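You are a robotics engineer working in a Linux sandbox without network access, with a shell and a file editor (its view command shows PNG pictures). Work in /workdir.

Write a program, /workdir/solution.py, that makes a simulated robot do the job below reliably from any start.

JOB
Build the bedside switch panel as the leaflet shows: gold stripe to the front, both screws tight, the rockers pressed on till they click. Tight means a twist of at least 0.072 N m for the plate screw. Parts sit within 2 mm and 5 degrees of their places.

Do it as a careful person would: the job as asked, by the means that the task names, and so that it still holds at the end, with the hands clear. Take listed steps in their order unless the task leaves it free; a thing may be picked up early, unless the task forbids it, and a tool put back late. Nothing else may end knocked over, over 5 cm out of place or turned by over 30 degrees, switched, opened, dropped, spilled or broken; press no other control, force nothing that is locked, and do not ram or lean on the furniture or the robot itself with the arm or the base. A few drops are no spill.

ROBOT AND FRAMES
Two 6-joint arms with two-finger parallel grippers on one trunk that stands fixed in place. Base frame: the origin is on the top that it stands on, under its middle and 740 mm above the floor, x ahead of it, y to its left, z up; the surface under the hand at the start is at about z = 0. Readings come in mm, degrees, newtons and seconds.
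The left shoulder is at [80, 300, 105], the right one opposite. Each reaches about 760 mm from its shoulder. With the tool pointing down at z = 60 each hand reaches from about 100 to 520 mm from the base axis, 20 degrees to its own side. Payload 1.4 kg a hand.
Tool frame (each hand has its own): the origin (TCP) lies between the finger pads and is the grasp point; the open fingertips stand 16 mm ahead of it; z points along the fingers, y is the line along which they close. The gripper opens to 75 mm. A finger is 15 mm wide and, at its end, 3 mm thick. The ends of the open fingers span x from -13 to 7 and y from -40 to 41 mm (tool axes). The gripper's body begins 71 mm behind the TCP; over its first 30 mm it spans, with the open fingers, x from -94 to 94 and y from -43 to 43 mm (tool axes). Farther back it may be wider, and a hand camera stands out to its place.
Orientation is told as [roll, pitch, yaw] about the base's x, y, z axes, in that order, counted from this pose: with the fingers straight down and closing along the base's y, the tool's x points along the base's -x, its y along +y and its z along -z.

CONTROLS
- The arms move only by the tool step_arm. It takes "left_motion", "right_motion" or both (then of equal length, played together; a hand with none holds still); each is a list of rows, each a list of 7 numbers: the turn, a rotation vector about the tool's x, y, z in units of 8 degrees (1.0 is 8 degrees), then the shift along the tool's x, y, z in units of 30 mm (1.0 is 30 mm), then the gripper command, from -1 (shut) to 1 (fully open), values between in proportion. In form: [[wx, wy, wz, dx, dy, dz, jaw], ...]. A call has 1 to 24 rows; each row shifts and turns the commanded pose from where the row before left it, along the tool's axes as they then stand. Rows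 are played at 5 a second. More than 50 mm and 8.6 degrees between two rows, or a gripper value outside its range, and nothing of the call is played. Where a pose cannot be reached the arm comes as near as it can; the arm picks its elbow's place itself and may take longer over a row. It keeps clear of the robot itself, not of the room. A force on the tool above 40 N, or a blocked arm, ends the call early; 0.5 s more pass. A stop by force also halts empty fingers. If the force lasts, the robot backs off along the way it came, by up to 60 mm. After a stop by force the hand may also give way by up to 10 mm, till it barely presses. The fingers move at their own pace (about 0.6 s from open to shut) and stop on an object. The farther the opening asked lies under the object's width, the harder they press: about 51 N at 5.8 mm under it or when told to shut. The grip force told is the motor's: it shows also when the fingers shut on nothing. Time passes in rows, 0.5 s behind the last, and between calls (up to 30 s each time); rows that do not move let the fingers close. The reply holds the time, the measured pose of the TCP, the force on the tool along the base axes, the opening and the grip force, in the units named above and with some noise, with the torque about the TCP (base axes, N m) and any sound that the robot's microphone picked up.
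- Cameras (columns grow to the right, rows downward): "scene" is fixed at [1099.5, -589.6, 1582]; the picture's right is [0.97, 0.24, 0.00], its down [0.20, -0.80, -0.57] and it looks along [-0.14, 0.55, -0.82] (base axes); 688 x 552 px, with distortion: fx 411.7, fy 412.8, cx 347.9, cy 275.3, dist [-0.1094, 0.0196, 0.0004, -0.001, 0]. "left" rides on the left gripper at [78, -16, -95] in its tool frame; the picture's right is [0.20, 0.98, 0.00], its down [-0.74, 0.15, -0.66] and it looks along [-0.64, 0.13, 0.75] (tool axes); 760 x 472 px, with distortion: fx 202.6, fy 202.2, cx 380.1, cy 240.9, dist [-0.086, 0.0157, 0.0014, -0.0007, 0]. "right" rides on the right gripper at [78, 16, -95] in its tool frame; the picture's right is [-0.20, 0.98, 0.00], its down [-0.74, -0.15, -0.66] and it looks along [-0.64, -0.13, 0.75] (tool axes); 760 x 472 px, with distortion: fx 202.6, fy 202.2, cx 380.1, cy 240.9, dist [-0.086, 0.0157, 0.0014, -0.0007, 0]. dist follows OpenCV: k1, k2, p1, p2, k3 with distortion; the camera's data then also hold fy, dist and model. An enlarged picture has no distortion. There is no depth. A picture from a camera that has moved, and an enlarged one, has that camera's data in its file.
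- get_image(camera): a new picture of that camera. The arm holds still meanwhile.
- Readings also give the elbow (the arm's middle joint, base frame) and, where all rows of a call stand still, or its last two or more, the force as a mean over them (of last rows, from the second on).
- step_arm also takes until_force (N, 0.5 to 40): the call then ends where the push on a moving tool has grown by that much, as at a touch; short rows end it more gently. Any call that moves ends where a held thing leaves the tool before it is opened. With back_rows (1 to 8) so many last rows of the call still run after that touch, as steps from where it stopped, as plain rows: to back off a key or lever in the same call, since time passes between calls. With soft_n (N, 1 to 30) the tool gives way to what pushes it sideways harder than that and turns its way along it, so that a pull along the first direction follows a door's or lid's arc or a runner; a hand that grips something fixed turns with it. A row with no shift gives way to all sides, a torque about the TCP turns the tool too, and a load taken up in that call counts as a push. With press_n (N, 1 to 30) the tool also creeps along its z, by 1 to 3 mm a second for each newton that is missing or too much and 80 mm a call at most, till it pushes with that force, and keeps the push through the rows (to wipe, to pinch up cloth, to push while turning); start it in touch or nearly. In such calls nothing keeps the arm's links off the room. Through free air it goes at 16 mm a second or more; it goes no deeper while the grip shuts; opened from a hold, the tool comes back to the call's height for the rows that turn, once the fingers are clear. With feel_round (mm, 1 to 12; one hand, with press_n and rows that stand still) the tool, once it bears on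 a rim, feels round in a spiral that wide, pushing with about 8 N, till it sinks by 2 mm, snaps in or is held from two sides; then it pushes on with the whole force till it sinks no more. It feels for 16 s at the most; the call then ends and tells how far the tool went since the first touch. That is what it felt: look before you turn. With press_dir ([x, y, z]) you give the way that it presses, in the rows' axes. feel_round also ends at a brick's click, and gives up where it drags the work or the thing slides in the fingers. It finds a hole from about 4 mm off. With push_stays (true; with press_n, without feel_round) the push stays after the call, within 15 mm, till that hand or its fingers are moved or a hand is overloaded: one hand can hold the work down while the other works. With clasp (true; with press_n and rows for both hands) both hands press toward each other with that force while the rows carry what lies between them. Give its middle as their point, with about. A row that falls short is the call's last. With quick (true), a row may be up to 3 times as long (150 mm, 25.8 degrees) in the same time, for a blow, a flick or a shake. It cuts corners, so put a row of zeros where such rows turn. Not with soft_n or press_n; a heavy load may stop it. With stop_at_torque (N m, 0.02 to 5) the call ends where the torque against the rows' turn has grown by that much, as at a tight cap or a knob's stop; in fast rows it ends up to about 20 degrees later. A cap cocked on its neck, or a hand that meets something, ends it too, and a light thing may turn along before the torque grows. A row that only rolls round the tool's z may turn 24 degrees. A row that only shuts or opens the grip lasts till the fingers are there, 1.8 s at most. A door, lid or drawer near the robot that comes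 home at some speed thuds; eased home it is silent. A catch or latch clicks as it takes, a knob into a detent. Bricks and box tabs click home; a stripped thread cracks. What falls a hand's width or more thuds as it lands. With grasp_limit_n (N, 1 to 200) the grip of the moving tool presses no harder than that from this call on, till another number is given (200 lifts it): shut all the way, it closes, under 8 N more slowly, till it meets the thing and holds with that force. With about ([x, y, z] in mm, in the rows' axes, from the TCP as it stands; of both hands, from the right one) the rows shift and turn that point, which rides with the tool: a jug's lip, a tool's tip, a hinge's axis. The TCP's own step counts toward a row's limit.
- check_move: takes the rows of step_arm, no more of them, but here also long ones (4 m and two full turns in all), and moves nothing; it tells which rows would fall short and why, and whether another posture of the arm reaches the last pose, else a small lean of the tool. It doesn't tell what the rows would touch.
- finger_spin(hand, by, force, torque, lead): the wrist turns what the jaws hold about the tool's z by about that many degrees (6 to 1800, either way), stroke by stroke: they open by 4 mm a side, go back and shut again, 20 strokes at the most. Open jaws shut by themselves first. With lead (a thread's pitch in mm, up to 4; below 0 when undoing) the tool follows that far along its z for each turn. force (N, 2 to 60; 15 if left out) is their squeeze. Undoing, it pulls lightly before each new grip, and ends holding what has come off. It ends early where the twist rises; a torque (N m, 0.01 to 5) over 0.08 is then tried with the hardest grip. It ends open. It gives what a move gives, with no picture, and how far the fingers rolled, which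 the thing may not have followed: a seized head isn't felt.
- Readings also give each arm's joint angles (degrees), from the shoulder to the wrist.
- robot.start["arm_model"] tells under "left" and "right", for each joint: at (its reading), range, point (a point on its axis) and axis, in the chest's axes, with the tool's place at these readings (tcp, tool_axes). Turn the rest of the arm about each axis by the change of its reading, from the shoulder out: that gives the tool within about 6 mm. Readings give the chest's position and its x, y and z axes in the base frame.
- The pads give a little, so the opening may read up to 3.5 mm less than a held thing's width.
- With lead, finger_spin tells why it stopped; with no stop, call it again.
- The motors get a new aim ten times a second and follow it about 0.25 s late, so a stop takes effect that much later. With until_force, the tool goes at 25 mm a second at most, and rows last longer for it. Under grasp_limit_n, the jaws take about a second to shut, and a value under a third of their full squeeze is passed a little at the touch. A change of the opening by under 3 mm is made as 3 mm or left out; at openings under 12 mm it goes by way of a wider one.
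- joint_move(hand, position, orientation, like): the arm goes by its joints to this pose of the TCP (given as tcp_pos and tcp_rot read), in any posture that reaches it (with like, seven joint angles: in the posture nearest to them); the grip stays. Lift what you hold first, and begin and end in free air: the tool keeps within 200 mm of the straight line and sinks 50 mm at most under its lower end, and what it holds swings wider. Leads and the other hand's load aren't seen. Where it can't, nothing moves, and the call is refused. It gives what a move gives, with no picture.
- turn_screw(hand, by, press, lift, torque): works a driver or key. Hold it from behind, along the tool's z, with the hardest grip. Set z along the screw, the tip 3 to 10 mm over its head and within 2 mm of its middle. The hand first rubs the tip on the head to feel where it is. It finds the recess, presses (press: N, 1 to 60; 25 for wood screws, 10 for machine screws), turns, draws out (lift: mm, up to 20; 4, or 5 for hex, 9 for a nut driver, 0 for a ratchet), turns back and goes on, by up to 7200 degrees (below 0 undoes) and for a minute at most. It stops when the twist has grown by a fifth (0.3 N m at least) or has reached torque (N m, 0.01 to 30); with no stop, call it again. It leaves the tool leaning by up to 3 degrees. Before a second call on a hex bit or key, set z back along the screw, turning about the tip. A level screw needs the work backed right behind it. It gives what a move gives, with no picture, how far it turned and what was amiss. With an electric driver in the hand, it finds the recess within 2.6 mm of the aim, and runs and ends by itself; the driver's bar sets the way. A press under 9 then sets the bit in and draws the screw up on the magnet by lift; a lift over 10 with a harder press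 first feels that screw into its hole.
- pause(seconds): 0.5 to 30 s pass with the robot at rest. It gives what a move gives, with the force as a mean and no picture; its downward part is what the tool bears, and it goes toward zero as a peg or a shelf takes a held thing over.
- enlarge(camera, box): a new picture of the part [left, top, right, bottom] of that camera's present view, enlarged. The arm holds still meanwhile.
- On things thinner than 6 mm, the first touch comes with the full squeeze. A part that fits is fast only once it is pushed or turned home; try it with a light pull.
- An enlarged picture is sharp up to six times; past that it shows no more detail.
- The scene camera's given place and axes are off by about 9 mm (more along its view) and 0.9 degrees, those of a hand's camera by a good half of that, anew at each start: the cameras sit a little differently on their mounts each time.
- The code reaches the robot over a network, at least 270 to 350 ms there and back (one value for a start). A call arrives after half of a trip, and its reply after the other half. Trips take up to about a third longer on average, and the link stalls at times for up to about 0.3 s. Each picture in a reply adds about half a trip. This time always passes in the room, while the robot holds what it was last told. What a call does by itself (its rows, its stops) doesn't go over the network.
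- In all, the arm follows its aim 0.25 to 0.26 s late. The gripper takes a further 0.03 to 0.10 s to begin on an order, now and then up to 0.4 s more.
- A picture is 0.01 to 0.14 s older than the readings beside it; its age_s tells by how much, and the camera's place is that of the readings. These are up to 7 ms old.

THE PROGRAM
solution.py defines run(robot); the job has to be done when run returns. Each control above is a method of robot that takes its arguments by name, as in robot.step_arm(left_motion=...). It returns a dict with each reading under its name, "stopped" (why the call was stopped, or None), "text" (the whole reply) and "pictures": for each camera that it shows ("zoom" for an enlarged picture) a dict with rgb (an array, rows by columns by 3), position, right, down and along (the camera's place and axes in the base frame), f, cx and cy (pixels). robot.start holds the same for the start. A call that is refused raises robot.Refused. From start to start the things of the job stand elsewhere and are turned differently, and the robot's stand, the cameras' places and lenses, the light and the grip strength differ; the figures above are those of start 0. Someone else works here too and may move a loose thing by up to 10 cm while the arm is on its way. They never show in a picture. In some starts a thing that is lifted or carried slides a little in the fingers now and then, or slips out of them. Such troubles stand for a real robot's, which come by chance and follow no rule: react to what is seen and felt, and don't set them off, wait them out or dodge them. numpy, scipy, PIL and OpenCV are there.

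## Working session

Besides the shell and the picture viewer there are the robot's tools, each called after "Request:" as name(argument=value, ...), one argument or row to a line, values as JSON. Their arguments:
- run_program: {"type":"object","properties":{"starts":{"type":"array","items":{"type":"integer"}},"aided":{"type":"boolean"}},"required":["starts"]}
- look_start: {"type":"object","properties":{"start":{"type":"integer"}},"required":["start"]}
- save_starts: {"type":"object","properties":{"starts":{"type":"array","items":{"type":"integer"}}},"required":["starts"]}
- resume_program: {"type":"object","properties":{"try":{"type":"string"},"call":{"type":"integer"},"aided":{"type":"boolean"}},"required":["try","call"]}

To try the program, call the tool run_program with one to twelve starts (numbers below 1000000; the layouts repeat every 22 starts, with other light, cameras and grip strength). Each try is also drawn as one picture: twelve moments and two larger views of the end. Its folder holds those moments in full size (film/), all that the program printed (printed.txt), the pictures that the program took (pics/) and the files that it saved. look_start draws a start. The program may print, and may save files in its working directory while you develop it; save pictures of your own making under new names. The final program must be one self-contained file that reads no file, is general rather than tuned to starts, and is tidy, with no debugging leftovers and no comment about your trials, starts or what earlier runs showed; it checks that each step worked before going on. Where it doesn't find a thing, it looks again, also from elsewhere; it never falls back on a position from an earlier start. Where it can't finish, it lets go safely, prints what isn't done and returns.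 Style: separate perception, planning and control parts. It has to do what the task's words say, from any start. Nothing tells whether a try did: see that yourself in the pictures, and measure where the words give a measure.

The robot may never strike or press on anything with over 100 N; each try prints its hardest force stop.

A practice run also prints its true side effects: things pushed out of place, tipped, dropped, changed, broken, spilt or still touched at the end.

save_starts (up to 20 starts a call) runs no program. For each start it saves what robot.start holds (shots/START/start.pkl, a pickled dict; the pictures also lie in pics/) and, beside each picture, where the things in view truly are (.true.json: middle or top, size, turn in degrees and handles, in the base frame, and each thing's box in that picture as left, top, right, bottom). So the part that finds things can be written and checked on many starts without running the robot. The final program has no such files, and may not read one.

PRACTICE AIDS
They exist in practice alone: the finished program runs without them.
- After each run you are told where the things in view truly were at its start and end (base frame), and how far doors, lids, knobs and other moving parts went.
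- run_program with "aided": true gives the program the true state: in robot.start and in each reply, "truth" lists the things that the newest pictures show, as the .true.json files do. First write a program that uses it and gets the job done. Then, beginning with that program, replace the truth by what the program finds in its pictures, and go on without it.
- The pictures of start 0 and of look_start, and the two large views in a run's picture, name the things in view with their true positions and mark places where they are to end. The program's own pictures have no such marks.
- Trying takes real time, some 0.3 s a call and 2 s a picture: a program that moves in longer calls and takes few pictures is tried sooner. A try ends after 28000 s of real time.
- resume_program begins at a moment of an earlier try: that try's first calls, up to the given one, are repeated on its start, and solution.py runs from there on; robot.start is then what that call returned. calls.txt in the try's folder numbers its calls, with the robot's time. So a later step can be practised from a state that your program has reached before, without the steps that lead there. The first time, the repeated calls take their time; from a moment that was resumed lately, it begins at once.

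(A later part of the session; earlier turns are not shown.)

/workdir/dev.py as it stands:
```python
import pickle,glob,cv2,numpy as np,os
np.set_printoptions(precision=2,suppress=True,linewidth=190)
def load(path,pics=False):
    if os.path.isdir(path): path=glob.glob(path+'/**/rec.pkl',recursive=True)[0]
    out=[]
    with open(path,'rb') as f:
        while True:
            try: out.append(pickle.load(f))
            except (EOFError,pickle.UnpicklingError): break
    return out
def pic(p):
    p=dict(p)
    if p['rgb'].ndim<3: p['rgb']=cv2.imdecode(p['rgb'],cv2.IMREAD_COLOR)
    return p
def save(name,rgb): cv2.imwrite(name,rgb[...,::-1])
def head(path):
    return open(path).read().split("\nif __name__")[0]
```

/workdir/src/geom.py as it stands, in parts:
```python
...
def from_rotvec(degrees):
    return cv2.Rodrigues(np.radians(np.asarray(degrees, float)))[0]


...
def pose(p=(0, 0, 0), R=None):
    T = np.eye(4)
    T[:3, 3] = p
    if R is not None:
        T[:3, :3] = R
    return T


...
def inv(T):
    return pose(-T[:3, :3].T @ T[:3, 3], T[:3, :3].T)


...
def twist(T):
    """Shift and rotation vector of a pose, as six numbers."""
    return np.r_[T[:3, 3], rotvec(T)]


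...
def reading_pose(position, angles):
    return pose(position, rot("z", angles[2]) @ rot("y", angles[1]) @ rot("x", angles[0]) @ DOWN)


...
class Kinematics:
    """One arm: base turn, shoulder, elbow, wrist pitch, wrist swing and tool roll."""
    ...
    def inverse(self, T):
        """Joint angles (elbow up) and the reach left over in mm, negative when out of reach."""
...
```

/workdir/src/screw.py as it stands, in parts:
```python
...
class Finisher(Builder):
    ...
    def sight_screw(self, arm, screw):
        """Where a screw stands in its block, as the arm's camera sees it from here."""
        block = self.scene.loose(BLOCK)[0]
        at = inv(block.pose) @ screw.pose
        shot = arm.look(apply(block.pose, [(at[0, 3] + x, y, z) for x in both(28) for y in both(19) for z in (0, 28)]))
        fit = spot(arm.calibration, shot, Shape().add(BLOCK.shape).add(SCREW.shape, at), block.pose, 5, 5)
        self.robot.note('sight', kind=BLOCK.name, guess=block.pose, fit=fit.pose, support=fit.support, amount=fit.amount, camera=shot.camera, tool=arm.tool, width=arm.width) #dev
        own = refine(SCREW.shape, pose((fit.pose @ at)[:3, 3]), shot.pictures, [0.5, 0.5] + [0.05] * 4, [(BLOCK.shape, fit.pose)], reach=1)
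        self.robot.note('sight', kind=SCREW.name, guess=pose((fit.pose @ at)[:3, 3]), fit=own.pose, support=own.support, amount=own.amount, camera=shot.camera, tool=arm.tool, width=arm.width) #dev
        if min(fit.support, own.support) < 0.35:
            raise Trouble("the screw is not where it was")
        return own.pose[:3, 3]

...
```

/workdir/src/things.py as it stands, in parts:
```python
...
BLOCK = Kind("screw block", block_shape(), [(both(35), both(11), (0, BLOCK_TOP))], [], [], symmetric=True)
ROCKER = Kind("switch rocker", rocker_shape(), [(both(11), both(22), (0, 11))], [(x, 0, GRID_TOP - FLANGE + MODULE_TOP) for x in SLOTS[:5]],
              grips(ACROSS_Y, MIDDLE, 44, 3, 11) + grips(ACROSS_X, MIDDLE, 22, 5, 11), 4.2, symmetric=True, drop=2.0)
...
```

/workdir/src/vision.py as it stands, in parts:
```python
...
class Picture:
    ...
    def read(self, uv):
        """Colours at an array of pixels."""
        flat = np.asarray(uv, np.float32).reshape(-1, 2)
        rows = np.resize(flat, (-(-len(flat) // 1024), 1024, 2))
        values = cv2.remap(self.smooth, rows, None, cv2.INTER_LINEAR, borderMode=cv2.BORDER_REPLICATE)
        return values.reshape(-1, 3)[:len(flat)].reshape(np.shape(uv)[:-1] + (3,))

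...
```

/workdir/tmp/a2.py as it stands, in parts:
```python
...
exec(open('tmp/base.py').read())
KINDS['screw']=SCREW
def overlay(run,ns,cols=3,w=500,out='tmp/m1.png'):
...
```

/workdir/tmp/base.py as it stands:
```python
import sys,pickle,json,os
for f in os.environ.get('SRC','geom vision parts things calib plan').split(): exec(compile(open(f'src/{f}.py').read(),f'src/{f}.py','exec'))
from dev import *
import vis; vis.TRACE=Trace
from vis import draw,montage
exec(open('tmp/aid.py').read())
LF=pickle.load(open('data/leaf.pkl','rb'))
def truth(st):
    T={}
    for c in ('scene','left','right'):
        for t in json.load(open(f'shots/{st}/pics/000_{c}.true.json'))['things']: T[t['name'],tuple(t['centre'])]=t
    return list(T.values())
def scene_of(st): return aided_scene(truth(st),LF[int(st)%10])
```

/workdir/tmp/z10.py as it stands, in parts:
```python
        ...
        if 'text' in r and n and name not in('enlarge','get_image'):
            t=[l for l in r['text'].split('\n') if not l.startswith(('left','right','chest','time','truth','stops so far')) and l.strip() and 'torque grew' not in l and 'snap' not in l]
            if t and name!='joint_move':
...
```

```bash
cd /workdir && cat > tmp/z11.py <<'EOF'
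import sys,os
from dev import *
for st in sys.argv[2:]:
    L=load(f'runs/{sys.argv[1]}_start{st}');last=L[0][4];ts=0;S={};ph='main'
    for n,name,kw,r,w in L[1:]:
        if name=='note:spin': ph='screw'
        if name=='note:choice' and 'rocker' in kw['kind']: ph='rock'
        key=(ph,name if not name.startswith('note') else 'note')
        rows=len(kw.get('left_motion',kw.get('right_motion',[]))) if name=='step_arm' else 0
        t=r.get('time_s',ts) or ts
        a=S.setdefault(key,[0,0,0,0]);a[0]+=1;a[1]+=w-last;a[2]+=t-ts;a[3]+=rows;last=w;ts=t
    print(st,' | '.join(f'{k[0]} {k[1]} n{v[0]} wall{v[1]:.0f} sim{v[2]:.0f} rows{v[3]}' for k,v in S.items() if v[1]>20))
EOF
./py tmp/z11.py 028 0 1 4; for s in 0 2; do ./py tmp/a1.py runs/028_start$s 460 545 sight,held,seat,insert,screwpick,spin | cut -c1-150 | grep -v leant | head -48; echo; done
```

```text
0 main step_arm n378 wall1268 sim885 rows2422 | main get_image n24 wall28 sim0 rows0 | main enlarge n56 wall61 sim0 rows0 | screw step_arm n144 wall598 sim383 rows1120 | screw enlarge n20 wall22 sim0 rows0 | screw get_image n22 wall26 sim0 rows0 | rock step_arm n132 wall558 sim292 rows759 | rock enlarge n27 wall30 sim0 rows0
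1 main step_arm n442 wall1709 sim1011 rows2686 | main get_image n29 wall35 sim0 rows0 | main note n227 wall23 sim0 rows0 | main enlarge n57 wall74 sim0 rows0 | screw step_arm n567 wall4854 sim1517 rows4350 | screw enlarge n27 wall48 sim0 rows0 | screw get_image n18 wall22 sim0 rows0
4 main step_arm n311 wall1044 sim753 rows2121 | main get_image n25 wall29 sim0 rows0 | main enlarge n48 wall52 sim0 rows0 | screw step_arm n227 wall1916 sim692 rows2037 | screw enlarge n20 wall27 sim0 rows0 | rock note n217 wall24 sim0 rows0 | rock step_arm n371 wall1586 sim795 rows2140 | rock enlarge n57 wall79 sim0 rows0 | rock joint_move n6 wall23 sim6 rows0
460 spin {'lean': 20, 'first': np.int64(40), 'sweep': 150}
460 screwpick {'yaw': 0, 'room': 9}
462 sight screw bloc | -0.6 1.3 1.3 0.0 -0.1 -0.5 | sup 0.49 218
462 sight screw | 0.1 0.0 0.0 -0.0 0.0 0.0 | sup 0.52 53
471 held screw | 1.5 0.0 0.0 -0.0 -0.0 0.0 | sup 0.68 87
473 seat screw | 1.3 -0.2 -1.1 -0.1 -0.0 0.1 | sup 0.63 327
480 seat screw | -2.4 -1.5 1.8 0.0 -0.1 -0.1 | sup 0.68 335
480 held screw | 0.0 -0.1 -0.0 -0.0 -0.0 0.0 | sup 0.7 52
482 insert 0 1.0 0.9 20.7 > 0.1 1.4 14.6 > -0.1 1.5 10.5
485 seat screw | -0.1 -0.1 0.1 0.1 -0.0 0.1 | sup 0.67 334
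485 held screw | 0.0 0.1 0.0 -0.0 -0.0 0.0 | sup 0.69 51
487 insert 0 -1.2 0.2 21.8 > 0.5 2.3 15.7 > -0.9 0.9 10.3
492 seat screw | -0.7 -0.5 0.4 0.3 0.1 0.1 | sup 0.66 334
492 held screw | 0.1 0.1 -0.0 -0.0 -0.0 0.0 | sup 0.7 49
493 insert 0 -0.7 0.9 22.7 > -0.6 0.9 20.6
502 seat screw | 0.2 -0.3 -0.0 0.2 0.0 -0.0 | sup 0.67 332
502 held screw | 0.1 0.1 0.0 -0.0 0.0 0.0 | sup 0.7 49
503 insert 0 -0.6 0.6 22.4 > -0.5 2.7 19.5
508 seat screw | -0.1 -0.1 -0.1 0.0 -0.0 0.0 | sup 0.67 336
508 held screw | 0.0 0.0 0.0 -0.0 0.0 0.0 | sup 0.69 48
509 insert 0 -1.0 -0.2 23.1 > -1.2 1.9 19.5
514 seat screw | -0.0 0.1 0.4 0.1 -0.0 0.0 | sup 0.67 335
514 held screw | -0.1 -0.1 0.0 -0.0 0.0 0.0 | sup 0.67 51
515 insert 0 -2.0 -0.3 22.4 > -1.8 1.4 18.7
520 seat screw | 0.4 0.3 -0.3 0.0 0.0 0.1 | sup 0.66 333
520 held screw | -0.0 0.0 0.0 -0.0 -0.0 0.0 | sup 0.7 48
521 insert 0 -1.0 -0.6 22.6 > -0.7 0.9 19.5
524 seat screw | 0.0 0.4 -0.0 0.0 0.0 -0.0 | sup 0.66 334
524 held screw | 0.0 0.0 0.0 -0.0 -0.0 0.0 | sup 0.72 48
525 insert 0 -1.4 0.4 22.9 > -1.6 1.3 19.4
530 seat screw | -0.1 -0.4 -0.0 -0.0 -0.0 -0.1 | sup 0.67 337
530 held screw | 0.1 0.1 -0.0 -0.0 -0.0 0.0 | sup 0.68 48
531 insert 0 -0.9 0.8 23.3 > -1.2 2.8 19.5
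536 seat screw | -0.1 -0.2 0.1 0.0 0.0 0.0 | sup 0.67 335
536 held screw | -0.1 -0.1 0.0 0.0 -0.0 0.0 | sup 0.71 48
537 insert 0 -0.1 -0.0 22.4 > 0.0 2.1 19.2
543 spin {'lean': 20, 'first': np.int64(40), 'sweep': 150}
543 screwpick {'yaw': 0, 'room': 9}
545 sight screw bloc | -1.0 1.4 0.9 0.0 -0.1 -0.5 | sup 0.4 218
545 sight screw | 0.0 -0.0 -0.0 0.0 0.0 -0.0 | sup 0.07 51

462 seat screw | -0.1 -0.9 0.2 -0.0 0.0 -0.1 | sup 0.75 326
462 held screw | -0.0 0.0 0.0 -0.0 0.0 0.0 | sup 0.73 47
464 insert 0 0.5 -0.0 24.0 > 0.3 -0.2 17.3 > -0.5 0.5 9.0
467 seat screw | -0.5 -0.1 -0.3 -0.0 -0.0 0.0 | sup 0.74 324
467 held screw | -0.1 -0.1 0.0 -0.0 -0.0 0.0 | sup 0.72 49
469 insert 0 0.3 0.4 21.7 > -0.1 1.1 16.0 > -0.7 0.2 9.4
478 seat screw | 0.5 0.6 0.2 -0.0 -0.0 -0.0 | sup 0.75 329
478 held screw | 0.1 0.1 0.0 -0.0 0.0 0.0 | sup 0.72 49
479 insert 0 -0.2 -0.2 21.4 > -0.8 -0.6 19.6
482 seat screw | -0.1 -0.3 -0.2 0.0 0.0 -0.0 | sup 0.75 325
482 held screw | -0.6 -0.5 0.0 -0.0 -0.0 -0.0 | sup 0.72 49
483 insert 0 -0.3 -0.8 23.1 > -2.1 0.3 19.5
488 seat screw | 0.1 0.1 0.1 0.0 -0.0 0.0 | sup 0.75 327
488 held screw | 0.6 0.4 0.0 -0.0 0.0 -0.0 | sup 0.74 49
489 insert 0 0.7 -0.3 21.7 > -0.5 -0.7 19.4
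492 seat screw | 0.0 0.0 -0.0 -0.0 0.0 -0.0 | sup 0.75 326
492 held screw | 0.1 0.1 0.0 -0.0 0.0 -0.0 | sup 0.7 49
493 insert 0 0.3 0.3 22.1 > -1.1 -0.2 19.3
499 spin {'lean': 20, 'first': np.int64(30), 'sweep': 120}
499 screwpick {'yaw': 0, 'room': 9}
501 sight screw bloc | -4.6 1.7 1.1 0.0 -0.2 0.2 | sup 0.39 215
501 sight screw | 0.1 0.0 0.0 -0.0 0.0 0.0 | sup 0.13 53
507 spin {'lean': 20, 'first': np.int64(30), 'sweep': 120}
507 screwpick {'yaw': 0, 'room': 9}
509 sight screw bloc | -4.6 1.5 1.0 0.0 -0.1 0.2 | sup 0.38 209
509 sight screw | -0.0 -0.1 -0.0 0.0 -0.0 -0.0 | sup 0.15 53
515 spin {'lean': 20, 'first': np.int64(30), 'sweep': 120}
515 screwpick {'yaw': 0, 'room': 9}
517 sight screw bloc | -4.7 1.6 1.0 0.0 -0.1 0.3 | sup 0.38 213
517 sight screw | 0.0 0.1 -0.0 0.0 0.0 -0.0 | sup 0.14 52
```

```bash
cd /workdir && for s in 0 2 4 7; do echo == $s; ./py tmp/a1.py runs/028_start$s 630 1100 insert,press,choice | grep -v "leant\|heard\|blocked" | sed "s/'force': //; s/'snapped': //; s/'read': //; s/switch rocker//; s/insert //" | cut -d' ' -f2- | tr '\n' ';' | cut -c1-2600; echo; done; ./py tmp/a1.py runs/028_start4 600 620 sight,screwpick; sed -i "s/^KINDS\['screw'\]=SCREW//" tmp/a2.py; ./py tmp/a2.py runs/028_start4 3 480 618 400
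```

```text
== 0
choice  0.0 20.0 [0. 0.] 0.0 None False;press {18, True, [-0.6, 0.0, 21.6]};0 -0.6 -0.5 9.3 > -0.4 -0.1 1.2 > 0.3 1.1 0.0;choice  180.0 25.0 [0. 0.] 0.0 None False;press {21, True, [-0.1, 1.6, 24.3]};0 -1.8 -0.7 9.2 > -0.6 -0.3 3.2 > -0.7 0.2 2.2;choice  0.0 30.0 [0. 0.] 0.0 None False;press {30, True, [-2.8, 0.3, 5.5]};0 -2.1 0.9 9.1 > 0.7 0.2 2.8 > 0.2 -0.1 -0.3;choice  0.0 40.0 [0. 0.] 0.0 None False;-1 -0.8 -0.6 10.0 > 1.0 -0.8 1.2;-1 -0.1 0.2 10.8 > 3.1 -3.9 7.1;press {18, True, [-0.2, -0.6, 22.1]};0 -2.1 -0.8 8.3 > 0.0 -0.1 2.7 > 0.3 1.2 1.2;choice  0.0 40.0 [0. 0.] 0.0 None False;press {15, True, [-2.1, -0.2, 19.6]};0 -1.2 -1.6 10.9 > 0.2 -0.9 1.4 > 0.1 -0.7 0.7;

== 2
choice  270.0 0.0 [0. 0.] 0.0 None False;-1 0.9 -0.5 7.2 > 0.2 -1.1 6.1;press {33, False, [-0.3, -0.3, 36.9]};-1 0.3 2.1 5.0 > -1.0 -0.1 3.8;-1 2.3 1.7 9.2 > 1.5 1.3 4.0;press {33, False, [1.0, -0.3, 39.4]};-1 0.1 0.3 8.3 > -1.6 0.3 4.3;choice  270.0 0.0 [0. 0.] 0.0 None False;-1 2.0 -0.4 9.1 > -1.1 -1.2 -0.6;-1 1.5 -0.1 9.4 > -1.2 -1.6 -0.1;press {33, False, [0.8, -0.1, 36.7]};-1 1.9 1.2 9.4 > 0.1 -0.6 2.5;press {21, True, [-0.1, 0.8, 25.4]};0 1.3 1.0 10.7 > -0.6 -0.0 -0.1 > -1.3 -1.1 -1.3;choice  180.0 25.0 [0. 0.] 0.0 None False;-1 -1.0 -0.5 9.2 > -0.1 -1.1 2.4;press {24, True, [-1.3, 0.6, 26.5]};0 -0.5 -0.6 8.9 > 0.0 -0.5 3.9 > -0.4 -0.8 3.1;choice  0.0 30.0 [0. 0.] 0.0 None False;press {21, True, [-0.5, -0.5, 23.9]};0 -0.1 0.1 9.5 > 0.5 0.0 1.5 > 0.7 1.0 0.4;choice  0.0 35.0 [0. 0.] 0.0 None False;press {18, True, [-0.7, 0.9, 20.6]};0 -0.4 0.0 7.9 > -0.3 -0.0 1.1 > -1.1 -1.0 0.6;choice  0.0 40.0 [0. 0.] 0.0 None False;press {24, False, [-1.6, 0.4, 5.6]};-1 -0.9 1.3 10.6 > -0.9 -0.0 1.7;-1 0.2 -1.2 10.3 > 2.5 -3.0 6.0;press {24, True, [-1.9, 0.6, 26.5]};0 -1.5 0.9 9.9 > 0.2 0.7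 5.9 > 1.0 1.3 5.1;

== 4
choice  270.0 0.0 [0. 0.] 0.0 None False;press {15, True, [1.2, -1.1, 17.7]};0 2.3 0.3 10.2 > -0.7 0.0 1.9 > -0.8 0.3 0.7;choice  0.0 20.0 [0. 0.] 0.0 None False;-1 0.1 0.3 8.9 > -1.9 0.6 4.0;-1 -1.1 0.5 9.5 > -2.5 -1.8 4.4;-1 -0.1 1.7 8.0 > 1.3 -1.2 8.2;-1 0.6 0.5 7.9 > -0.6 -2.1 7.6;choice  0.0 20.0 [0. 0.] 0.0 None False;choice  0.0 20.0 [0. 0.] 0.0 (270, 15) [285. 330.   0.];press {18, True, [1.1, -0.6, 18.1]};0 0.5 1.2 9.3 > -0.2 -0.1 2.6 > -0.4 0.9 0.7;choice  0.0 25.0 [0. 0.] 0.0 None False;-1 1.0 -1.5 11.8 > -0.5 -1.2 1.8;press {21, True, [1.1, -0.7, 22.4]};0 1.8 -0.7 12.5 > 0.6 -0.1 1.9 > -0.1 -0.6 0.9;choice  0.0 35.0 [0. 0.] 0.0 None False;-1 -1.0 -0.5 9.3 > 1.2 -0.4 2.4;press {21, False, [0.9, 0.4, 3.4]};-1 -1.2 0.1 8.9 > 0.6 -0.7 4.8;press {21, False, [0.6, -0.5, 3.9]};-1 -2.5 -0.3 9.9 > 0.2 0.4 6.7;-1 -0.1 0.5 10.1 > 1.8 -0.8 9.9;choice  0.0 35.0 [0. 0.] 0.0 None False;press {21, True, [0.8, -0.7, 22.0]};0 0.4 0.1 10.2 > 0.7 0.6 2.0 > 0.4 1.0 0.7;choice  0.0 40.0 [0. 0.] 0.0 None False;-1 -0.9 0.9 9.9 > 1.4 -2.3 7.5;press {21, False, [-0.7, 0.3, 4.4]};-1 -1.2 -0.8 8.6 > -0.1 -0.0 4.0;-1 -1.6 0.4 10.4 > -0.9 -1.8 6.0;press {18, False, [-0.4, 0.8, 4.5]};-1 -1.1 0.4 10.2 > 0.4 -0.2 9.3;choice  0.0 40.0 [0. 0.] 0.0 None False;-1 -0.5 0.9 9.4 > 1.3 0.4 4.3;-1 -1.1 1.5 9.3 > 1.5 1.5 5.3;press {18, False, [0.2, 0.7, 4.0]};-1 -0.4 -0.2 10.1 > -0.4 -0.9 4.9;press {18, False, [0.2, 0.3, 3.3]};-1 -1.6 0.5 10.0 > -1.5 -0.8 7.4;choice  0.0 40.0 [0. 0.] 0.0 None False;press {21, True, [1.8, -0.4, 23.6]};0 0.8 -1.5 13.9 > -0.2 -0.3 2.0 > -0.6 -0.7 1.1;

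== 7
-1 -0.8 3.0 4.1 > 1.1 4.1 3.2;choice  0.0 0.0 [0. 0.] 0.0 None False;-1 -0.9 -1.0 9.9 > 0.3 4.2 3.1;-1 0.0 0.6 11.2 > -2.1 1.9 2.4;press {33, False, [0.6, 0.7, 35.2]};-1 -1.5 -0.0 4.8 > -0.8 0.1 3.3;-1 2.5 1.5 8.0 > 2.3 1.7 2.3;choice  0.0 0.0 [0. 0.] 0.0 None False;press {30, False, [-0.2, -0.1, 6.0]};-1 0.6 -0.6 9.8 > 0.5 0.4 3.1;-1 -3.1 -0.0 8.3 > 1.3 -2.8 3.2;-1 0.3 -0.1 8.6 > 1.7 -1.0 2.6;-1 0.3 0.6 7.4 > 2.8 -0.4 2.7;choice  0.0 0.0 [0. 0.] 0.0 None False;-1 -0.2 -0.4 7.5 > 4.0 -3.0 2.8;-1 -1.6 -0.6 11.8 > 2.3 -2.4 3.1;-1 1.1 -0.2 8.5 > 2.8 -1.0 2.8;-1 0.9 -1.0 8.6 > 2.6 -1.9 3.1;choice  0.0 5.0 [0. 0.] 0.0 None False;-1 1.2 -0.4 9.4 > 3.4 -0.9 3.6;-1 0.1 -0.1 7.4 > 4.1 -2.1 3.8;-1 -0.1 0.1 13.6 > 1.7 -0.9 3.6;press {15, True, [-0.1, -0.2, 18.3]};0 0.4 -0.3 11.8 > 0.3 0.0 1.6 > -0.5 -0.6 0.6;choice  0.0 10.0 [0. 0.] 0.0 None False;-1 1.0 0.3 6.9 > 1.6 -1.3 7.2;-1 2.0 -0.6 9.6 > 1.7 -0.1 4.9;press {30, False, [0.1, -0.2, 7.0]};-1 -0.6 1.4 9.9 > -0.4 0.1 9.5;-1 -2.2 -0.3 12.5 > 35.3 -24.2 13.2;choice  0.0 15.0 [0. 0.] 0.0 None False;-1 -1.0 -1.5 8.6 > -0.7 -0.8 1.0;press {15, True, [0.8, -0.9, 19.6]};0 0.1 -0.2 7.0 > 0.3 0.3 3.5 > -1.2 -0.4 3.3;choice  0.0 20.0 [0. 0.] 0.0 None False;press {21, True, [0.8, 0.5, 23.8]};0 0.5 -1.3 9.5 > 0.6 -0.6 1.0 > 0.4 -0.6 0.5;choice  0.0 25.0 [0. 0.] 0.0 None False;press {27, True, [0.2, -0.6, 6.0]};0 -1.5 -0.1 10.0 > -0.3 -0.0 1.2 > -1.7 -0.9 -1.7;

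615 screwpick {'yaw': -60, 'room': 4.7}
618 sight screw bloc | 2.4 7.4 0.4 0.0 -0.0 -0.9 | sup 0.4 219
618 sight screw | 0.4 0.0 0.0 -0.0 0.0 0.0 | sup 0.29 44
```

```bash
cd /workdir && cat > tmp/z12.py <<'EOF'
import sys,os
os.environ['SRC']='geom'
for f in ('geom',): exec(open(f'src/{f}.py').read())
from dev import *
K=Kinematics('left')
for st in (0,2,4,7):
    L=load(f'runs/028_start{st}');cmd=None;rock=False;out=[]
    for n,name,kw,r,w in L:
        if name=='note:choice':
            rock='rocker' in kw['kind']
            if 'switch module' in kw['kind'] or 'jack' in kw['kind'] or 'socket' in kw['kind']: out.append(f"m{kw['grip'][0]}/{kw['grip'][1]}{'r' if kw['first'] else ''}")
        if name=='joint_move' and kw['hand']=='left': cmd=reading_pose(kw['position'],kw['orientation'])
        if name=='step_arm' and 'left_motion' in kw:
            for row in kw['left_motion']: cmd=cmd@pose(np.array(row[3:6])*30,from_rotvec(np.array(row[:3])*8))
            T=reading_pose(r['left_tcp_pos'],r['left_tcp_rot']);d=twist(inv(T)@cmd)
            if rock and (np.linalg.norm(d[:3])>38 or r['stopped']): out.append(f"{np.linalg.norm(d[:3]):.0f}mm/{np.linalg.norm(d[3:]):.0f}d/F{r['left_wrist_force'][2]:.0f}{'B' if r['stopped'] else ''}")
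            if r['stopped']: cmd=T
    print(st,' '.join(out))
EOF
./py tmp/z12.py
```

```text
0 m270/20 m270/20 m90/-5r m90/-5r m90/-10 m90/-10r m90/-25r 49mm/11d/F14 61mm/13d/F19 69mm/15d/F22 42mm/9d/F10 59mm/13d/F14 75mm/16d/F20 85mm/18d/F21 94mm/20d/F24 54mm/11d/F10 74mm/15d/F15 93mm/19d/F20 105mm/22d/F21 120mm/25d/F25 134mm/28d/F28 147mm/31d/F30 170mm/37d/F6B 39mm/7d/F7 68mm/13d/F11 94mm/18d/F17 118mm/23d/F20 132mm/26d/F22 38mm/7d/F8 67mm/12d/F11 91mm/17d/F16 112mm/22d/F20
2 m270/20 m270/20 m90/-10r m90/-15r m90/-15r m90/-20r m90/-25r 50mm/10d/F16 62mm/12d/F19 71mm/14d/F22 77mm/15d/F23 86mm/16d/F26 95mm/18d/F31 104mm/20d/F35 112mm/22d/F37 49mm/9d/F16 61mm/11d/F19 68mm/13d/F22 75mm/14d/F25 83mm/16d/F27 92mm/17d/F31 101mm/19d/F36 109mm/20d/F39 48mm/9d/F15 60mm/11d/F20 68mm/13d/F22 75mm/14d/F26 82mm/15d/F28 91mm/17d/F31 100mm/18d/F34 108mm/20d/F37 48mm/9d/F15 60mm/11d/F20 67mm/13d/F22 75mm/14d/F25 45mm/9d/F9 61mm/12d/F14 76mm/15d/F17 86mm/18d/F23 93mm/19d/F23 105mm/21d/F26 52mm/10d/F9 70mm/14d/F15 87mm/17d/F20 98mm/20d/F21 109mm/22d/F24 59mm/11d/F10 81mm/15d/F14 100mm/19d/F19 113mm/22d/F21 38mm/7d/F8 66mm/12d/F12 89mm/17d/F15 112mm/21d/F19 129mm/25d/F22 143mm/28d/F24 173mm/34d/F6B 62mm/11d/F10 85mm/16d/F14 105mm/20d/F19 120mm/23d/F20 133mm/26d/F24 151mm/29d/F26
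4 m270/20 m270/20 m90/-5r m90/-10r m180/35 m90/-10r m90/-15r 39mm/7d/F13 51mm/10d/F18 48mm/10d/F13 60mm/12d/F16 70mm/15d/F18 39mm/8d/F10 55mm/11d/F13 71mm/14d/F17 82mm/17d/F18 93mm/19d/F22 56mm/11d/F6 81mm/16d/F13 104mm/21d/F16 122mm/25d/F19 149mm/30d/F3B 55mm/11d/F6 82mm/16d/F12 107mm/21d/F16 125mm/25d/F18 152mm/31d/F4B 52mm/10d/F10 73mm/14d/F13 94mm/19d/F17 107mm/22d/F19 122mm/25d/F22 62mm/12d/F8 89mm/17d/F13 114mm/22d/F17 133mm/26d/F19 161mm/32d/F4B 60mm/11d/F8 89mm/17d/F12 113mm/22d/F18 144mm/28d/F4B 64mm/12d/F9 91mm/17d/F14 117mm/23d/F17 147mm/28d/F4B 68mm/12d/F9 91mm/17d/F13 120mm/23d/F16 150mm/29d/F3B 59mm/11d/F10 84mm/16d/F14 108mm/21d/F18 124mm/24d/F20 142mm/28d/F24
7 m270/20 m0/0r m270/15 m0/5r m270/20 m270/20 m0/15 m0/15 m0/20 m0/25 45mm/9d/F15 57mm/11d/F19 63mm/12d/F21 74mm/14d/F24 83mm/15d/F27 88mm/17d/F28 100mm/18d/F32 109mm/20d/F35 42mm/5d/F21 53mm/7d/F23 60mm/8d/F26 69mm/10d/F28 77mm/11d/F32 87mm/14d/F36 109mm/18d/F6B 43mm/5d/F14 54mm/6d/F18 47mm/5d/F15 59mm/7d/F21 68mm/8d/F20 77mm/9d/F24 86mm/10d/F27 92mm/11d/F29 115mm/13d/F7B 42mm/7d/F10 58mm/10d/F13 73mm/13d/F20 45mm/8d/F10 62mm/11d/F14 79mm/14d/F19 89mm/16d/F21 102mm/18d/F24 51mm/9d/F12 71mm/12d/F14 89mm/16d/F18 103mm/19d/F19 114mm/21d/F23 126mm/23d/F26 153mm/28d/F6B
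```

View /workdir/tmp/m1.png

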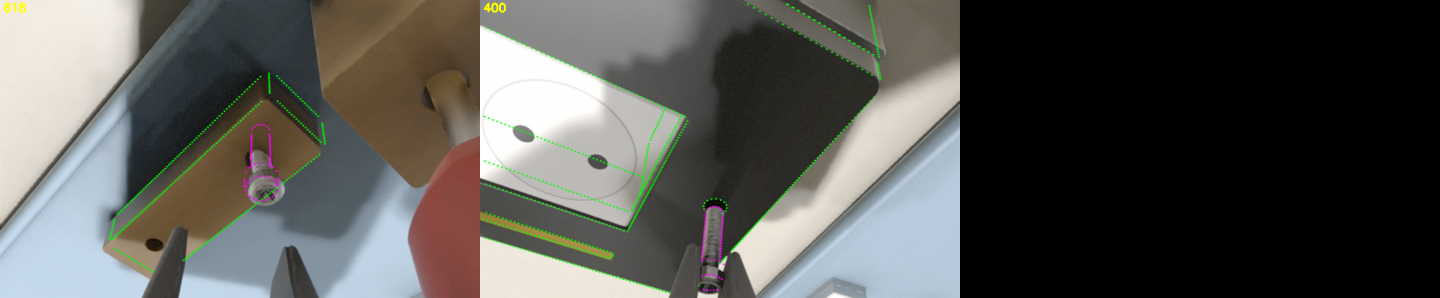

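```bash
cd /workdir && ./py tmp/a1.py runs/028_start7 655 722 sight,held,seat,insert,choice,land | cut -c1-110 | head -32; ./py tmp/a1.py runs/028_start4 686 722 held,seat,insert | cut -c1-110 | head -20
```

```text
656 land {'miss': [10.3, -12.9, -8.5]}
658 land {'miss': [-0.3, -8.4, 0.1]}
660 land {'miss': [3.5, -0.0, 1.9]}
662 land {'miss': [2.3, -1.0, 0.2]}
665 held switch roc | 2.1 -6.0 -1.3 -13.6 -4.6 2.6 | sup 0.56 246
667 held switch roc | -0.7 -0.0 0.5 -0.0 -0.0 0.0 | sup 0.53 142
667 seat switch roc | -1.3 1.8 1.1 0.2 -0.2 0.1 | sup 0.6 670
669 land {'miss': [0.4, -7.0, 2.4]}
671 land {'miss': [-0.3, -2.1, -2.7]}
673 land {'miss': [-2.2, 0.0, -1.3]}
675 land {'miss': [1.5, 0.8, -0.4]}
676 held switch roc | 0.1 -0.0 -0.1 -0.0 -0.0 0.0 | sup 0.57 198
676 seat switch roc | -0.5 0.0 -0.6 -0.1 0.0 -0.0 | sup 0.6 327
677 insert -1 -0.9 -1.0 9.9 > 0.3 4.2 3.1
680 land {'miss': [1.3, -3.5, -1.2]}
682 land {'miss': [-0.1, -1.5, -0.4]}
684 land {'miss': [-0.5, -1.2, -2.0]}
685 held switch roc | -0.2 -0.1 0.2 -0.0 -0.0 0.0 | sup 0.58 184
685 seat switch roc | -0.0 0.2 0.1 -0.1 -0.1 0.0 | sup 0.58 356
686 insert -1 0.0 0.6 11.2 > -2.1 1.9 2.4
689 land {'miss': [2.2, -2.6, 1.3]}
691 land {'miss': [0.8, -1.6, -2.4]}
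693 land {'miss': [-2.9, 1.6, -3.9]}
695 land {'miss': [0.6, -0.8, 4.5]}
696 held switch roc | 0.1 0.1 -0.2 -0.0 -0.0 0.0 | sup 0.55 204
696 seat switch roc | 1.0 0.8 -0.2 0.1 0.2 0.3 | sup 0.58 303
708 insert -1 -1.5 -0.0 4.8 > -0.8 0.1 3.3
712 land {'miss': [-1.4, -5.0, -1.9]}
714 land {'miss': [-1.9, -0.3, -1.1]}
716 land {'miss': [-0.6, -0.3, 1.5]}
717 held switch roc | 0.6 0.3 0.7 1.8 1.5 -1.2 | sup 0.59 188
717 seat switch roc | -1.5 -0.6 0.3 -0.0 -0.1 -0.0 | sup 0.56 290
687 held switch roc | -0.5 0.0 0.3 0.0 0.0 -0.0 | sup 0.69 140
687 seat switch roc | -2.9 0.4 0.5 -0.0 0.0 -0.1 | sup 0.66 788
694 held switch roc | -0.0 0.0 0.1 0.0 0.0 -0.0 | sup 0.63 178
694 seat switch roc | -0.4 0.7 -0.1 -0.1 -0.1 0.0 | sup 0.63 439
695 insert -1 0.1 0.3 8.9 > -1.9 0.6 4.0
701 held switch roc | -0.5 -0.0 -0.0 0.0 -2.9 0.0 | sup 0.71 180
701 seat switch roc | -0.4 -0.0 0.0 -0.0 -0.1 -0.0 | sup 0.63 444
702 insert -1 -1.1 0.5 9.5 > -2.5 -1.8 4.4
710 held switch roc | 0.3 0.0 -0.0 0.0 0.0 -0.0 | sup 0.79 180
710 seat switch roc | 0.0 0.1 0.2 -0.1 0.2 -0.2 | sup 0.65 409
711 insert -1 -0.1 1.7 8.0 > 1.3 -1.2 8.2
719 held switch roc | 0.1 -0.1 -0.3 0.1 -2.6 -0.3 | sup 0.74 181
719 seat switch roc | -0.1 -0.1 0.1 0.1 0.2 0.0 | sup 0.65 422
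720 insert -1 0.6 0.5 7.9 > -0.6 -2.1 7.6
```

```bash
cd /workdir && cat > tmp/z13.py <<'EOF'
import sys,os
for f in ('geom',): exec(open(f'src/{f}.py').read())
from dev import *
side=sys.argv[4] if len(sys.argv)>4 else 'left'
K=Kinematics(side)
L=load(sys.argv[1]);cmd=None;lo,hi=int(sys.argv[2]),int(sys.argv[3])
f=lambda v:' '.join(f'{x:.1f}' for x in v)
for n,name,kw,r,w in L:
    if name=='joint_move' and kw['hand']==side: cmd=reading_pose(kw['position'],kw['orientation'])
    if name=='step_arm' and side+'_motion' in kw:
        for row in kw[side+'_motion']: cmd=cmd@pose(np.array(row[3:6])*30,from_rotvec(np.array(row[:3])*8))
        T=reading_pose(r[side+'_tcp_pos'],r[side+'_tcp_rot'])
        if lo<=n<=hi: q=K.inverse(T)[0];print(n,len(kw[side+'_motion']),f(T[:3,3]),'q',q.round().astype(int),'lag',f(K.inverse(cmd)[0]-q),'F',np.round(r[side+'_wrist_force']).astype(int),'w',r[side+'_width'],'STOP' if r['stopped'] else '')
        if r['stopped']: cmd=T
    if lo<=n<=hi and name in('joint_move','enlarge','get_image'): print(n,name)
EOF
./py tmp/z13.py runs/028_start7 652 684; ./py tmp/a2.py runs/028_start7 3 480 665 676 696
```

```text
652 get_image
653 11 464.5 196.9 55.6 q [  8  30  83  68  89 109] lag 1.6 5.5 -7.1 2.2 0.0 -3.3 F [-4  0 -2] w 56.1 
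654 enlarge
655 6 464.7 195.7 39.3 q [  8  30  87  63  89 111] lag 1.6 5.3 -6.6 1.0 -1.1 -4.8 F [-3  0  0] w 56.1 
656 7 464.0 195.7 31.3 q [  8  30  89  61  88 111] lag 1.6 5.9 -6.7 0.9 -1.0 -4.8 F [-4  1  2] w 56.1 
657 6 462.2 195.1 38.3 q [  8  30  87  63  88 111] lag 1.5 5.3 -6.9 2.4 -0.8 -4.9 F [-4  1  0] w 56.1 
658 8 474.5 190.9 22.7 q [  9  33  86  61  89 112] lag 1.8 5.2 -6.2 0.9 -0.3 -4.6 F [-3  0  0] w 56.1 
659 6 459.5 193.2 26.4 q [  9  31  87  63  88 111] lag 1.1 3.7 -7.1 2.7 -1.1 -4.8 F [-2 -1 -2] w 56.1 
660 8 470.7 182.8 21.0 q [ 10  33  86  60  88 113] lag 1.8 5.4 -7.2 1.3 -0.8 -4.6 F [-3  1  0] w 56.1 
661 6 459.9 200.4 25.6 q [  8  31  87  63  89 111] lag 0.9 3.7 -7.1 2.4 -0.1 -4.8 F [-2  0 -1] w 56.1 
662 9 472.0 183.7 22.6 q [ 10  34  85  62  88 112] lag 1.8 5.1 -6.6 1.9 -1.1 -4.5 F [-3  1  0] w 56.1 
663 2 472.2 183.5 22.5 q [ 10  34  85  62  88 112] lag 1.8 5.1 -6.6 2.0 -1.1 -4.5 F [-4  1  0] w 43.3 
664 7 458.7 200.8 57.7 q [  8  28  85  68  89 115] lag 0.9 2.7 -6.5 1.8 -0.1 -3.3 F [-1  0 -2] w 43.3 
665 enlarge
666 22 402.4 60.9 99.1 q [35 29 72 66 98 36] lag 1.1 1.4 -1.1 -1.2 -0.9 -5.3 F [-3  3 -2] w 43.3 
667 enlarge
668 6 397.0 62.2 90.2 q [35 29 74 65 98 36] lag 1.0 1.1 0.2 -1.5 -2.1 -5.4 F [ 2 -1  1] w 43.3 
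669 7 396.4 62.2 82.4 q [35 29 76 64 98 36] lag 1.1 1.0 0.6 -2.0 -1.7 -5.1 F [0 1 1] w 43.3 
670 6 395.9 62.3 89.2 q [35 29 74 66 98 36] lag 1.0 1.0 -1.8 -0.0 -1.8 -5.4 F [-4  2 -1] w 43.3 
671 7 396.9 57.5 87.5 q [35 30 74 65 98 37] lag 1.1 1.5 -1.3 -2.1 -1.7 -5.0 F [-4  3 -2] w 43.3 
672 6 395.2 60.0 91.2 q [35 30 74 66 98 36] lag 0.7 -1.4 -1.2 -0.5 -1.9 -5.3 F [ 1  0 -1] w 43.3 
673 7 398.7 55.4 86.2 q [35 30 75 64 98 37] lag 1.2 1.6 0.6 -1.6 -1.6 -5.1 F [0 1 1] w 43.3 
674 6 394.6 60.3 90.8 q [35 30 74 66 98 36] lag 0.7 -1.4 -1.1 -0.6 -1.8 -5.3 F [-1  1 -2] w 43.3 
675 7 395.1 54.6 85.3 q [36 30 75 64 98 37] lag 1.0 1.5 0.7 -2.1 -1.7 -5.4 F [0 1 1] w 43.3 
676 enlarge
677 11 396.6 60.0 79.4 q [35 29 78 61 97 37] lag 0.2 -0.4 1.0 -2.2 -1.4 -5.4 F [ 3 -2  3] w 43.3 
678 6 394.3 59.1 88.3 q [35 29 76 64 97 36] lag 0.8 1.4 -1.1 -0.5 -1.3 -5.3 F [-3  2 -2] w 43.3 
679 6 393.2 59.3 92.0 q [35 29 75 66 97 37] lag 0.7 1.3 -1.6 -0.3 -1.4 -5.6 F [-3  2 -1] w 43.3 
680 7 394.8 59.0 85.5 q [35 29 76 64 97 36] lag 0.8 1.3 0.8 -2.2 -1.4 -5.3 F [0 0 2] w 43.3 
681 6 395.2 59.4 93.9 q [35 29 74 66 97 36] lag 0.9 1.3 -1.2 -0.3 -1.4 -5.2 F [-3  2 -2] w 43.3 
682 7 396.2 57.1 84.7 q [35 30 75 64 97 37] lag 0.9 1.3 0.9 -2.2 -1.2 -5.3 F [0 0 1] w 43.3 
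683 6 394.3 58.9 91.1 q [35 29 74 66 97 36] lag 0.8 -1.3 -1.3 -0.3 -1.3 -5.4 F [ 1  0 -3] w 43.3 
684 7 396.5 56.8 86.3 q [35 29 75 64 97 37] lag 1.0 1.6 0.9 -2.2 -1.3 -5.2 F [1 0 1] w 43.3 
```

View /workdir/tmp/m1.png

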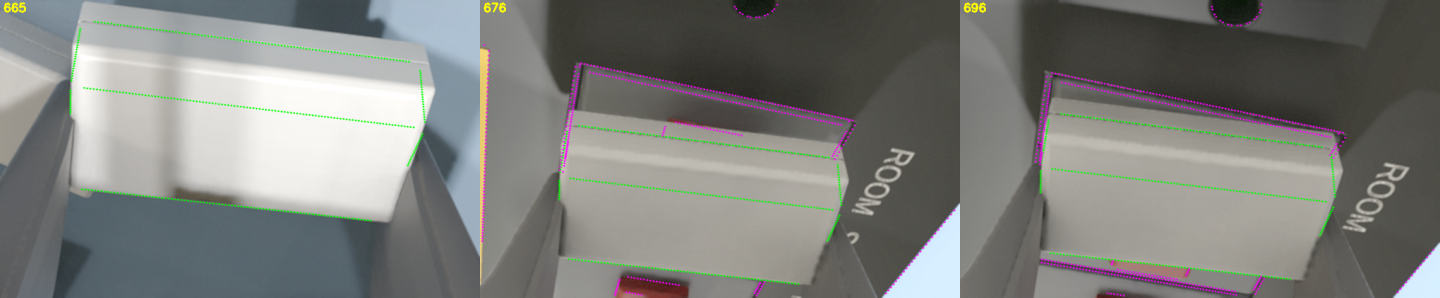

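```bash
cd /workdir && cat > tmp/z14.py <<'EOF'
import sys,os,re,collections
from dev import *
C=collections.Counter()
for st in (0,1,2,3,4,5,7,9):
    L=load(f'runs/028_start{st}')
    for n,name,kw,r,w in L:
        for l in r.get('text','').split('\n'):
            k=re.sub(r'[-\d.]+','#',l)[:90]
            if not re.match(r'(left|right|chest|time)[_ a-z]*: ',k) and not k.startswith(('truth','stops so')): C[name,k]+=1
for k,v in C.most_common(22): print(v,k)
EOF
./py tmp/z14.py; ./py tmp/z13.py runs/028_start7 586 640 | cut -c1-130 | awk 'NR%2==1' | head -30
```

```text
5818 ('step_arm', "left joints allow a turn about the tool's z of: [#, #]")
1250 ('step_arm', "right joints allow a turn about the tool's z of: [#, #]")
1226 ('note:land', '')
770 ('enlarge', '# times; it has an f, cx and cy of its own')
474 ('note:held', '')
430 ('note:seat', '')
392 ('get_image', 'taken')
220 ('note:insert', '')
213 ('note:sight', '')
205 ('note:stroke', '')
200 ('note:regrip', '')
189 ('note:check', '')
161 ('note:box', '')
114 ('note:choice', '')
76 ('note:push', '')
59 ('note:drag', '')
37 ('note:spin', '')
37 ('note:screwpick', '')
32 ('note:press', '')
28 ('step_arm', 'the left upper arm leant on something, up to # N')
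24 ('step_arm', 'the right upper arm leant on something, up to # N')
23 ('step_arm', 'stopped in row # (left hand): the torque grew by the amount asked; the commanded pose is n')
586 23 391.3 28.5 205.0 q [ 50  23  63  78 103 -80] lag 0.4 0.6 -0.3 0.2 0.8 -0.6 F [-2  3 -2] w 34.1 
588 19 412.5 109.3 113.4 q [29 32 65 75 95 17] lag -0.2 0.9 1.5 -1.5 -0.9 2.3 F [0 0 1] w 56.1 
590 enlarge
592 5 490.2 166.2 26.1 q [ 11  40  74  66  88 102] lag -0.3 1.1 1.3 -1.2 -0.8 0.6 F [ 2 -1  1] w 56.1 
594 5 487.4 166.7 22.0 q [ 11  40  75  65  88 101] lag -0.3 1.0 1.1 -1.2 -0.7 -0.6 F [0 0 1] w 56.1 
596 7 485.2 165.2 50.2 q [ 11  39  69  72  88 101] lag 0.1 -1.9 -1.0 0.6 0.5 -0.6 F [ 1  0 -2] w 43.1 
598 19 399.5 58.5 92.0 q [30 46 49 87 85 34] lag 1.4 3.5 -4.2 1.9 -0.9 -5.4 F [-5  2 -2] w 43.1 
600 6 399.4 60.9 90.6 q [30 46 49 87 86 34] lag 1.3 3.4 -5.3 1.8 0.2 -5.1 F [-2  1 -2] w 43.1 
602 6 398.3 59.8 89.8 q [30 46 49 87 85 34] lag 1.3 3.4 -5.6 1.9 -0.9 -5.2 F [-2  2 -1] w 43.1 
604 6 399.4 57.5 86.2 q [30 47 49 87 85 34] lag 1.1 2.6 -5.1 2.1 -0.9 -5.2 F [-1  0 -1] w 43.1 
606 6 399.2 59.2 84.3 q [30 47 49 87 86 34] lag 1.1 2.6 -5.6 2.3 0.2 -5.1 F [-2  2 -1] w 43.1 
608 enlarge
610 6 395.7 59.6 86.9 q [30 46 50 87 86 34] lag 1.0 3.6 -5.2 2.4 0.4 -5.2 F [-4  2 -2] w 43.1 
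612 7 394.4 59.3 86.2 q [30 46 51 87 85 34] lag 1.0 3.4 -4.3 2.3 -1.0 -5.4 F [-1  1  1] w 43.1 
614 7 395.1 58.1 85.1 q [31 46 50 87 85 34] lag 1.3 2.8 -3.3 2.0 -0.9 -5.2 F [1 0 1] w 43.1 
616 7 388.3 61.0 78.7 q [31 46 52 87 85 35] lag 1.6 2.6 -2.9 1.5 -0.8 -5.4 F [0 1 1] w 43.1 
618 7 399.9 52.2 86.4 q [31 47 48 87 85 35] lag 1.5 3.7 -5.1 2.2 -0.9 -4.9 F [-6  3 -2] w 43.1 
620 11 396.7 55.9 77.7 q [30 46 53 84 85 34] lag 1.1 3.1 -1.7 1.2 -0.2 -5.4 F [ 4 -2  8] w 43.1 
622 6 404.1 55.5 93.4 q [30 47 47 87 86 34] lag 1.1 3.3 -4.2 1.9 -1.2 -5.1 F [-4  3 -1] w 43.1 
624 6 401.6 56.0 91.0 q [30 47 48 87 85 34] lag 1.1 3.3 -5.0 1.9 -1.0 -5.1 F [-4  2 -1] w 43.1 
626 6 403.5 56.6 91.9 q [30 47 47 87 86 34] lag 1.2 3.3 -4.5 1.8 0.2 -5.3 F [-4  2 -2] w 43.1 
628 enlarge
630 6 399.4 58.4 88.5 q [30 47 49 87 86 34] lag 1.0 3.5 -4.4 1.8 0.3 -5.1 F [-5  2 -2] w 43.1 
632 7 398.0 58.8 86.1 q [30 47 49 87 86 34] lag 1.0 3.2 -3.8 1.8 -1.2 -5.2 F [-2  1 -1] w 43.1 
634 7 391.3 60.9 78.5 q [30 47 51 87 85 34] lag 1.5 2.4 -2.4 1.9 -0.8 -5.1 F [ 4 -2  4] w 43.1 
636 7 399.9 53.9 87.4 q [31 47 48 87 85 35] lag 1.5 3.7 -4.6 2.1 -1.0 -5.1 F [-4  2 -1] w 43.1 
638 7 391.3 58.6 78.3 q [31 46 52 86 85 35] lag 1.7 2.0 -1.8 2.0 -0.8 -5.3 F [ 6 -2  5] w 43.1 
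640 12 393.7 59.9 77.3 q [30 46 53 85 85 34] lag 1.2 2.8 -3.1 -0.0 1.0 -5.3 F [-3  1  1] w 43.1 
```

```bash
cd /workdir && cat > tmp/z15.py <<'EOF'
import sys,os,re,collections
for f in ('geom',): exec(open(f'src/{f}.py').read())
from dev import *
C=collections.Counter()
for st in (0,1,2,3,4,5,7,9):
    L=load(f'runs/028_start{st}')
    for n,name,kw,r,w in L:
        if name=='step_arm':
            for l in r.get('text','').split('\n'):
                k=re.sub(r'[-\d.]+','#',l)[:150]
                if not re.match(r'(left|right|chest|time)[_ a-z]*: [\[#]',k) and not k.startswith(('truth','stops so','stopped')) and 'allow a turn' not in k and 'leant' not in k: C[k]+=1;last=(st,n,l)
                if 'short' in l or 'reach' in l: print(st,n,l[:200])
for k,v in C.most_common(22): print(v,k)
L=load('runs/028_start7');K=Kinematics('left');cmd=None
for n,name,kw,r,w in L:
    if name=='joint_move' and kw['hand']=='left': cmd=reading_pose(kw['position'],kw['orientation'])
    if name=='step_arm' and 'left_motion' in kw:
        for row in kw['left_motion']:
            cmd=cmd@pose(np.array(row[3:6])*30,from_rotvec(np.array(row[:3])*8))
            if n==598: print(K.inverse(cmd)[0].round(1),round(K.inverse(cmd)[1]),end=' | ')
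        if n==598: print({k:v for k,v in r.items() if k not in('truth','text','pictures') and 'right' not in k})
        if r['stopped']: cmd=reading_pose(r['left_tcp_pos'],r['left_tcp_rot'])
EOF
./py tmp/z15.py
```

```text
3 550 left hand out of reach, approached as far as the arm can: row 1 (row 1: the arm can't take that pose from this posture; short by 0.0 mm and 3.0 degrees)
3 691 left hand out of reach, approached as far as the arm can: row 1 (row 1: the arm can't take that pose from this posture; short by 0.0 mm and 4.0 degrees)
3 1099 left hand out of reach, approached as far as the arm can: row 1 (row 1: the arm can't take that pose from this posture; short by 0.0 mm and 3.0 degrees)
7 598 left hand out of reach, approached as far as the arm can: row 15 (row 15: joint 4 at its end (1 is at the shoulder); short by 3.0 mm and 2.0 degrees)
7 726 left hand out of reach, approached as far as the arm can: row 1 (row 1: joint 6 at its end (1 is at the shoulder); short by 9.0 mm and 2.0 degrees)
19 heard: snap
3 left hand out of reach, approached as far as the arm can: row # (row #: the arm can't take that pose from this posture; short by # mm and # degrees)
2 left hand out of reach, approached as far as the arm can: row # (row #: joint # at its end (# is at the shoulder); short by # mm and # degrees)
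[11.9 37.9 68.4 72.9 88.9 99.9] 58 | [12.2 37.9 68.1 73.1 88.9 98.9] 57 | [12.9 37.8 67.3 73.7 87.3 96.4] 55 | [14.4 37.6 65.4 75.1 87.  90.8] 51 | [16.  37.3 63.5 76.5 86.8 85.2] 48 | [17.5 37.1 61.6 77.8 86.5 79.7] 44 | [19.  36.9 59.7 79.2 86.3 74.1] 41 | [20.6 36.7 57.8 80.6 86.1 68.5] 38 | [22.1 39.3 56.  81.9 85.8 62.9] 35 | [23.7 41.  54.1 83.3 85.6 57.3] 32 | [25.2 42.6 52.2 84.7 85.3 51.7] 29 | [26.8 44.3 50.3 86.  85.1 46.1] 26 | [28.3 46.  48.4 87.4 84.8 40.4] 23 | [29.9 47.7 46.5 88.8 84.6 34.8] 21 | [30.8 48.7 45.4 89.  84.4 31.5] 20 | [31.2 49.1 44.9 89.  84.3 30. ] 19 | [31.4 49.3 44.6 89.  84.3 29.3] 19 | [31.5 49.4 44.5 89.  84.3 29. ] 18 | [31.5 49.4 44.5 89.  84.3 29. ] 18 | {'stopped': None, 'time_s': 1239.7, 'left_tcp_pos': [399.5, 58.5, 92.0], 'left_tcp_rot': [-2.9, 4.2, 4.2], 'left_wrist_force': [-4.8, 2.2, -1.5], 'left_torque': [0.01, -0.02, 0.01], 'left_width': 43.1, 'left_grasp_force': 52.0, 'left_joint angles': [30.1, 45.8, 0.0, 48.9, 87.0, 85.3, 34.4], 'left_elbow': [241.0, 195.2, 289.1], 'left hand out of reach, approached as far as the arm can': 'row 15 (row 15: joint 4 at its end (1 is at the shoulder); short by 3.0 mm and 2.0 degrees)', "left joints allow a turn about the tool's z of": [10.0, -80.0], 'chest position': [-0.1, -0.0, 104.9], 'chest axes': [[1.0, 0.0, 0.0], [0.0, 1.0, 0.0], [0.0, 0.0, 1.0]]}
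```

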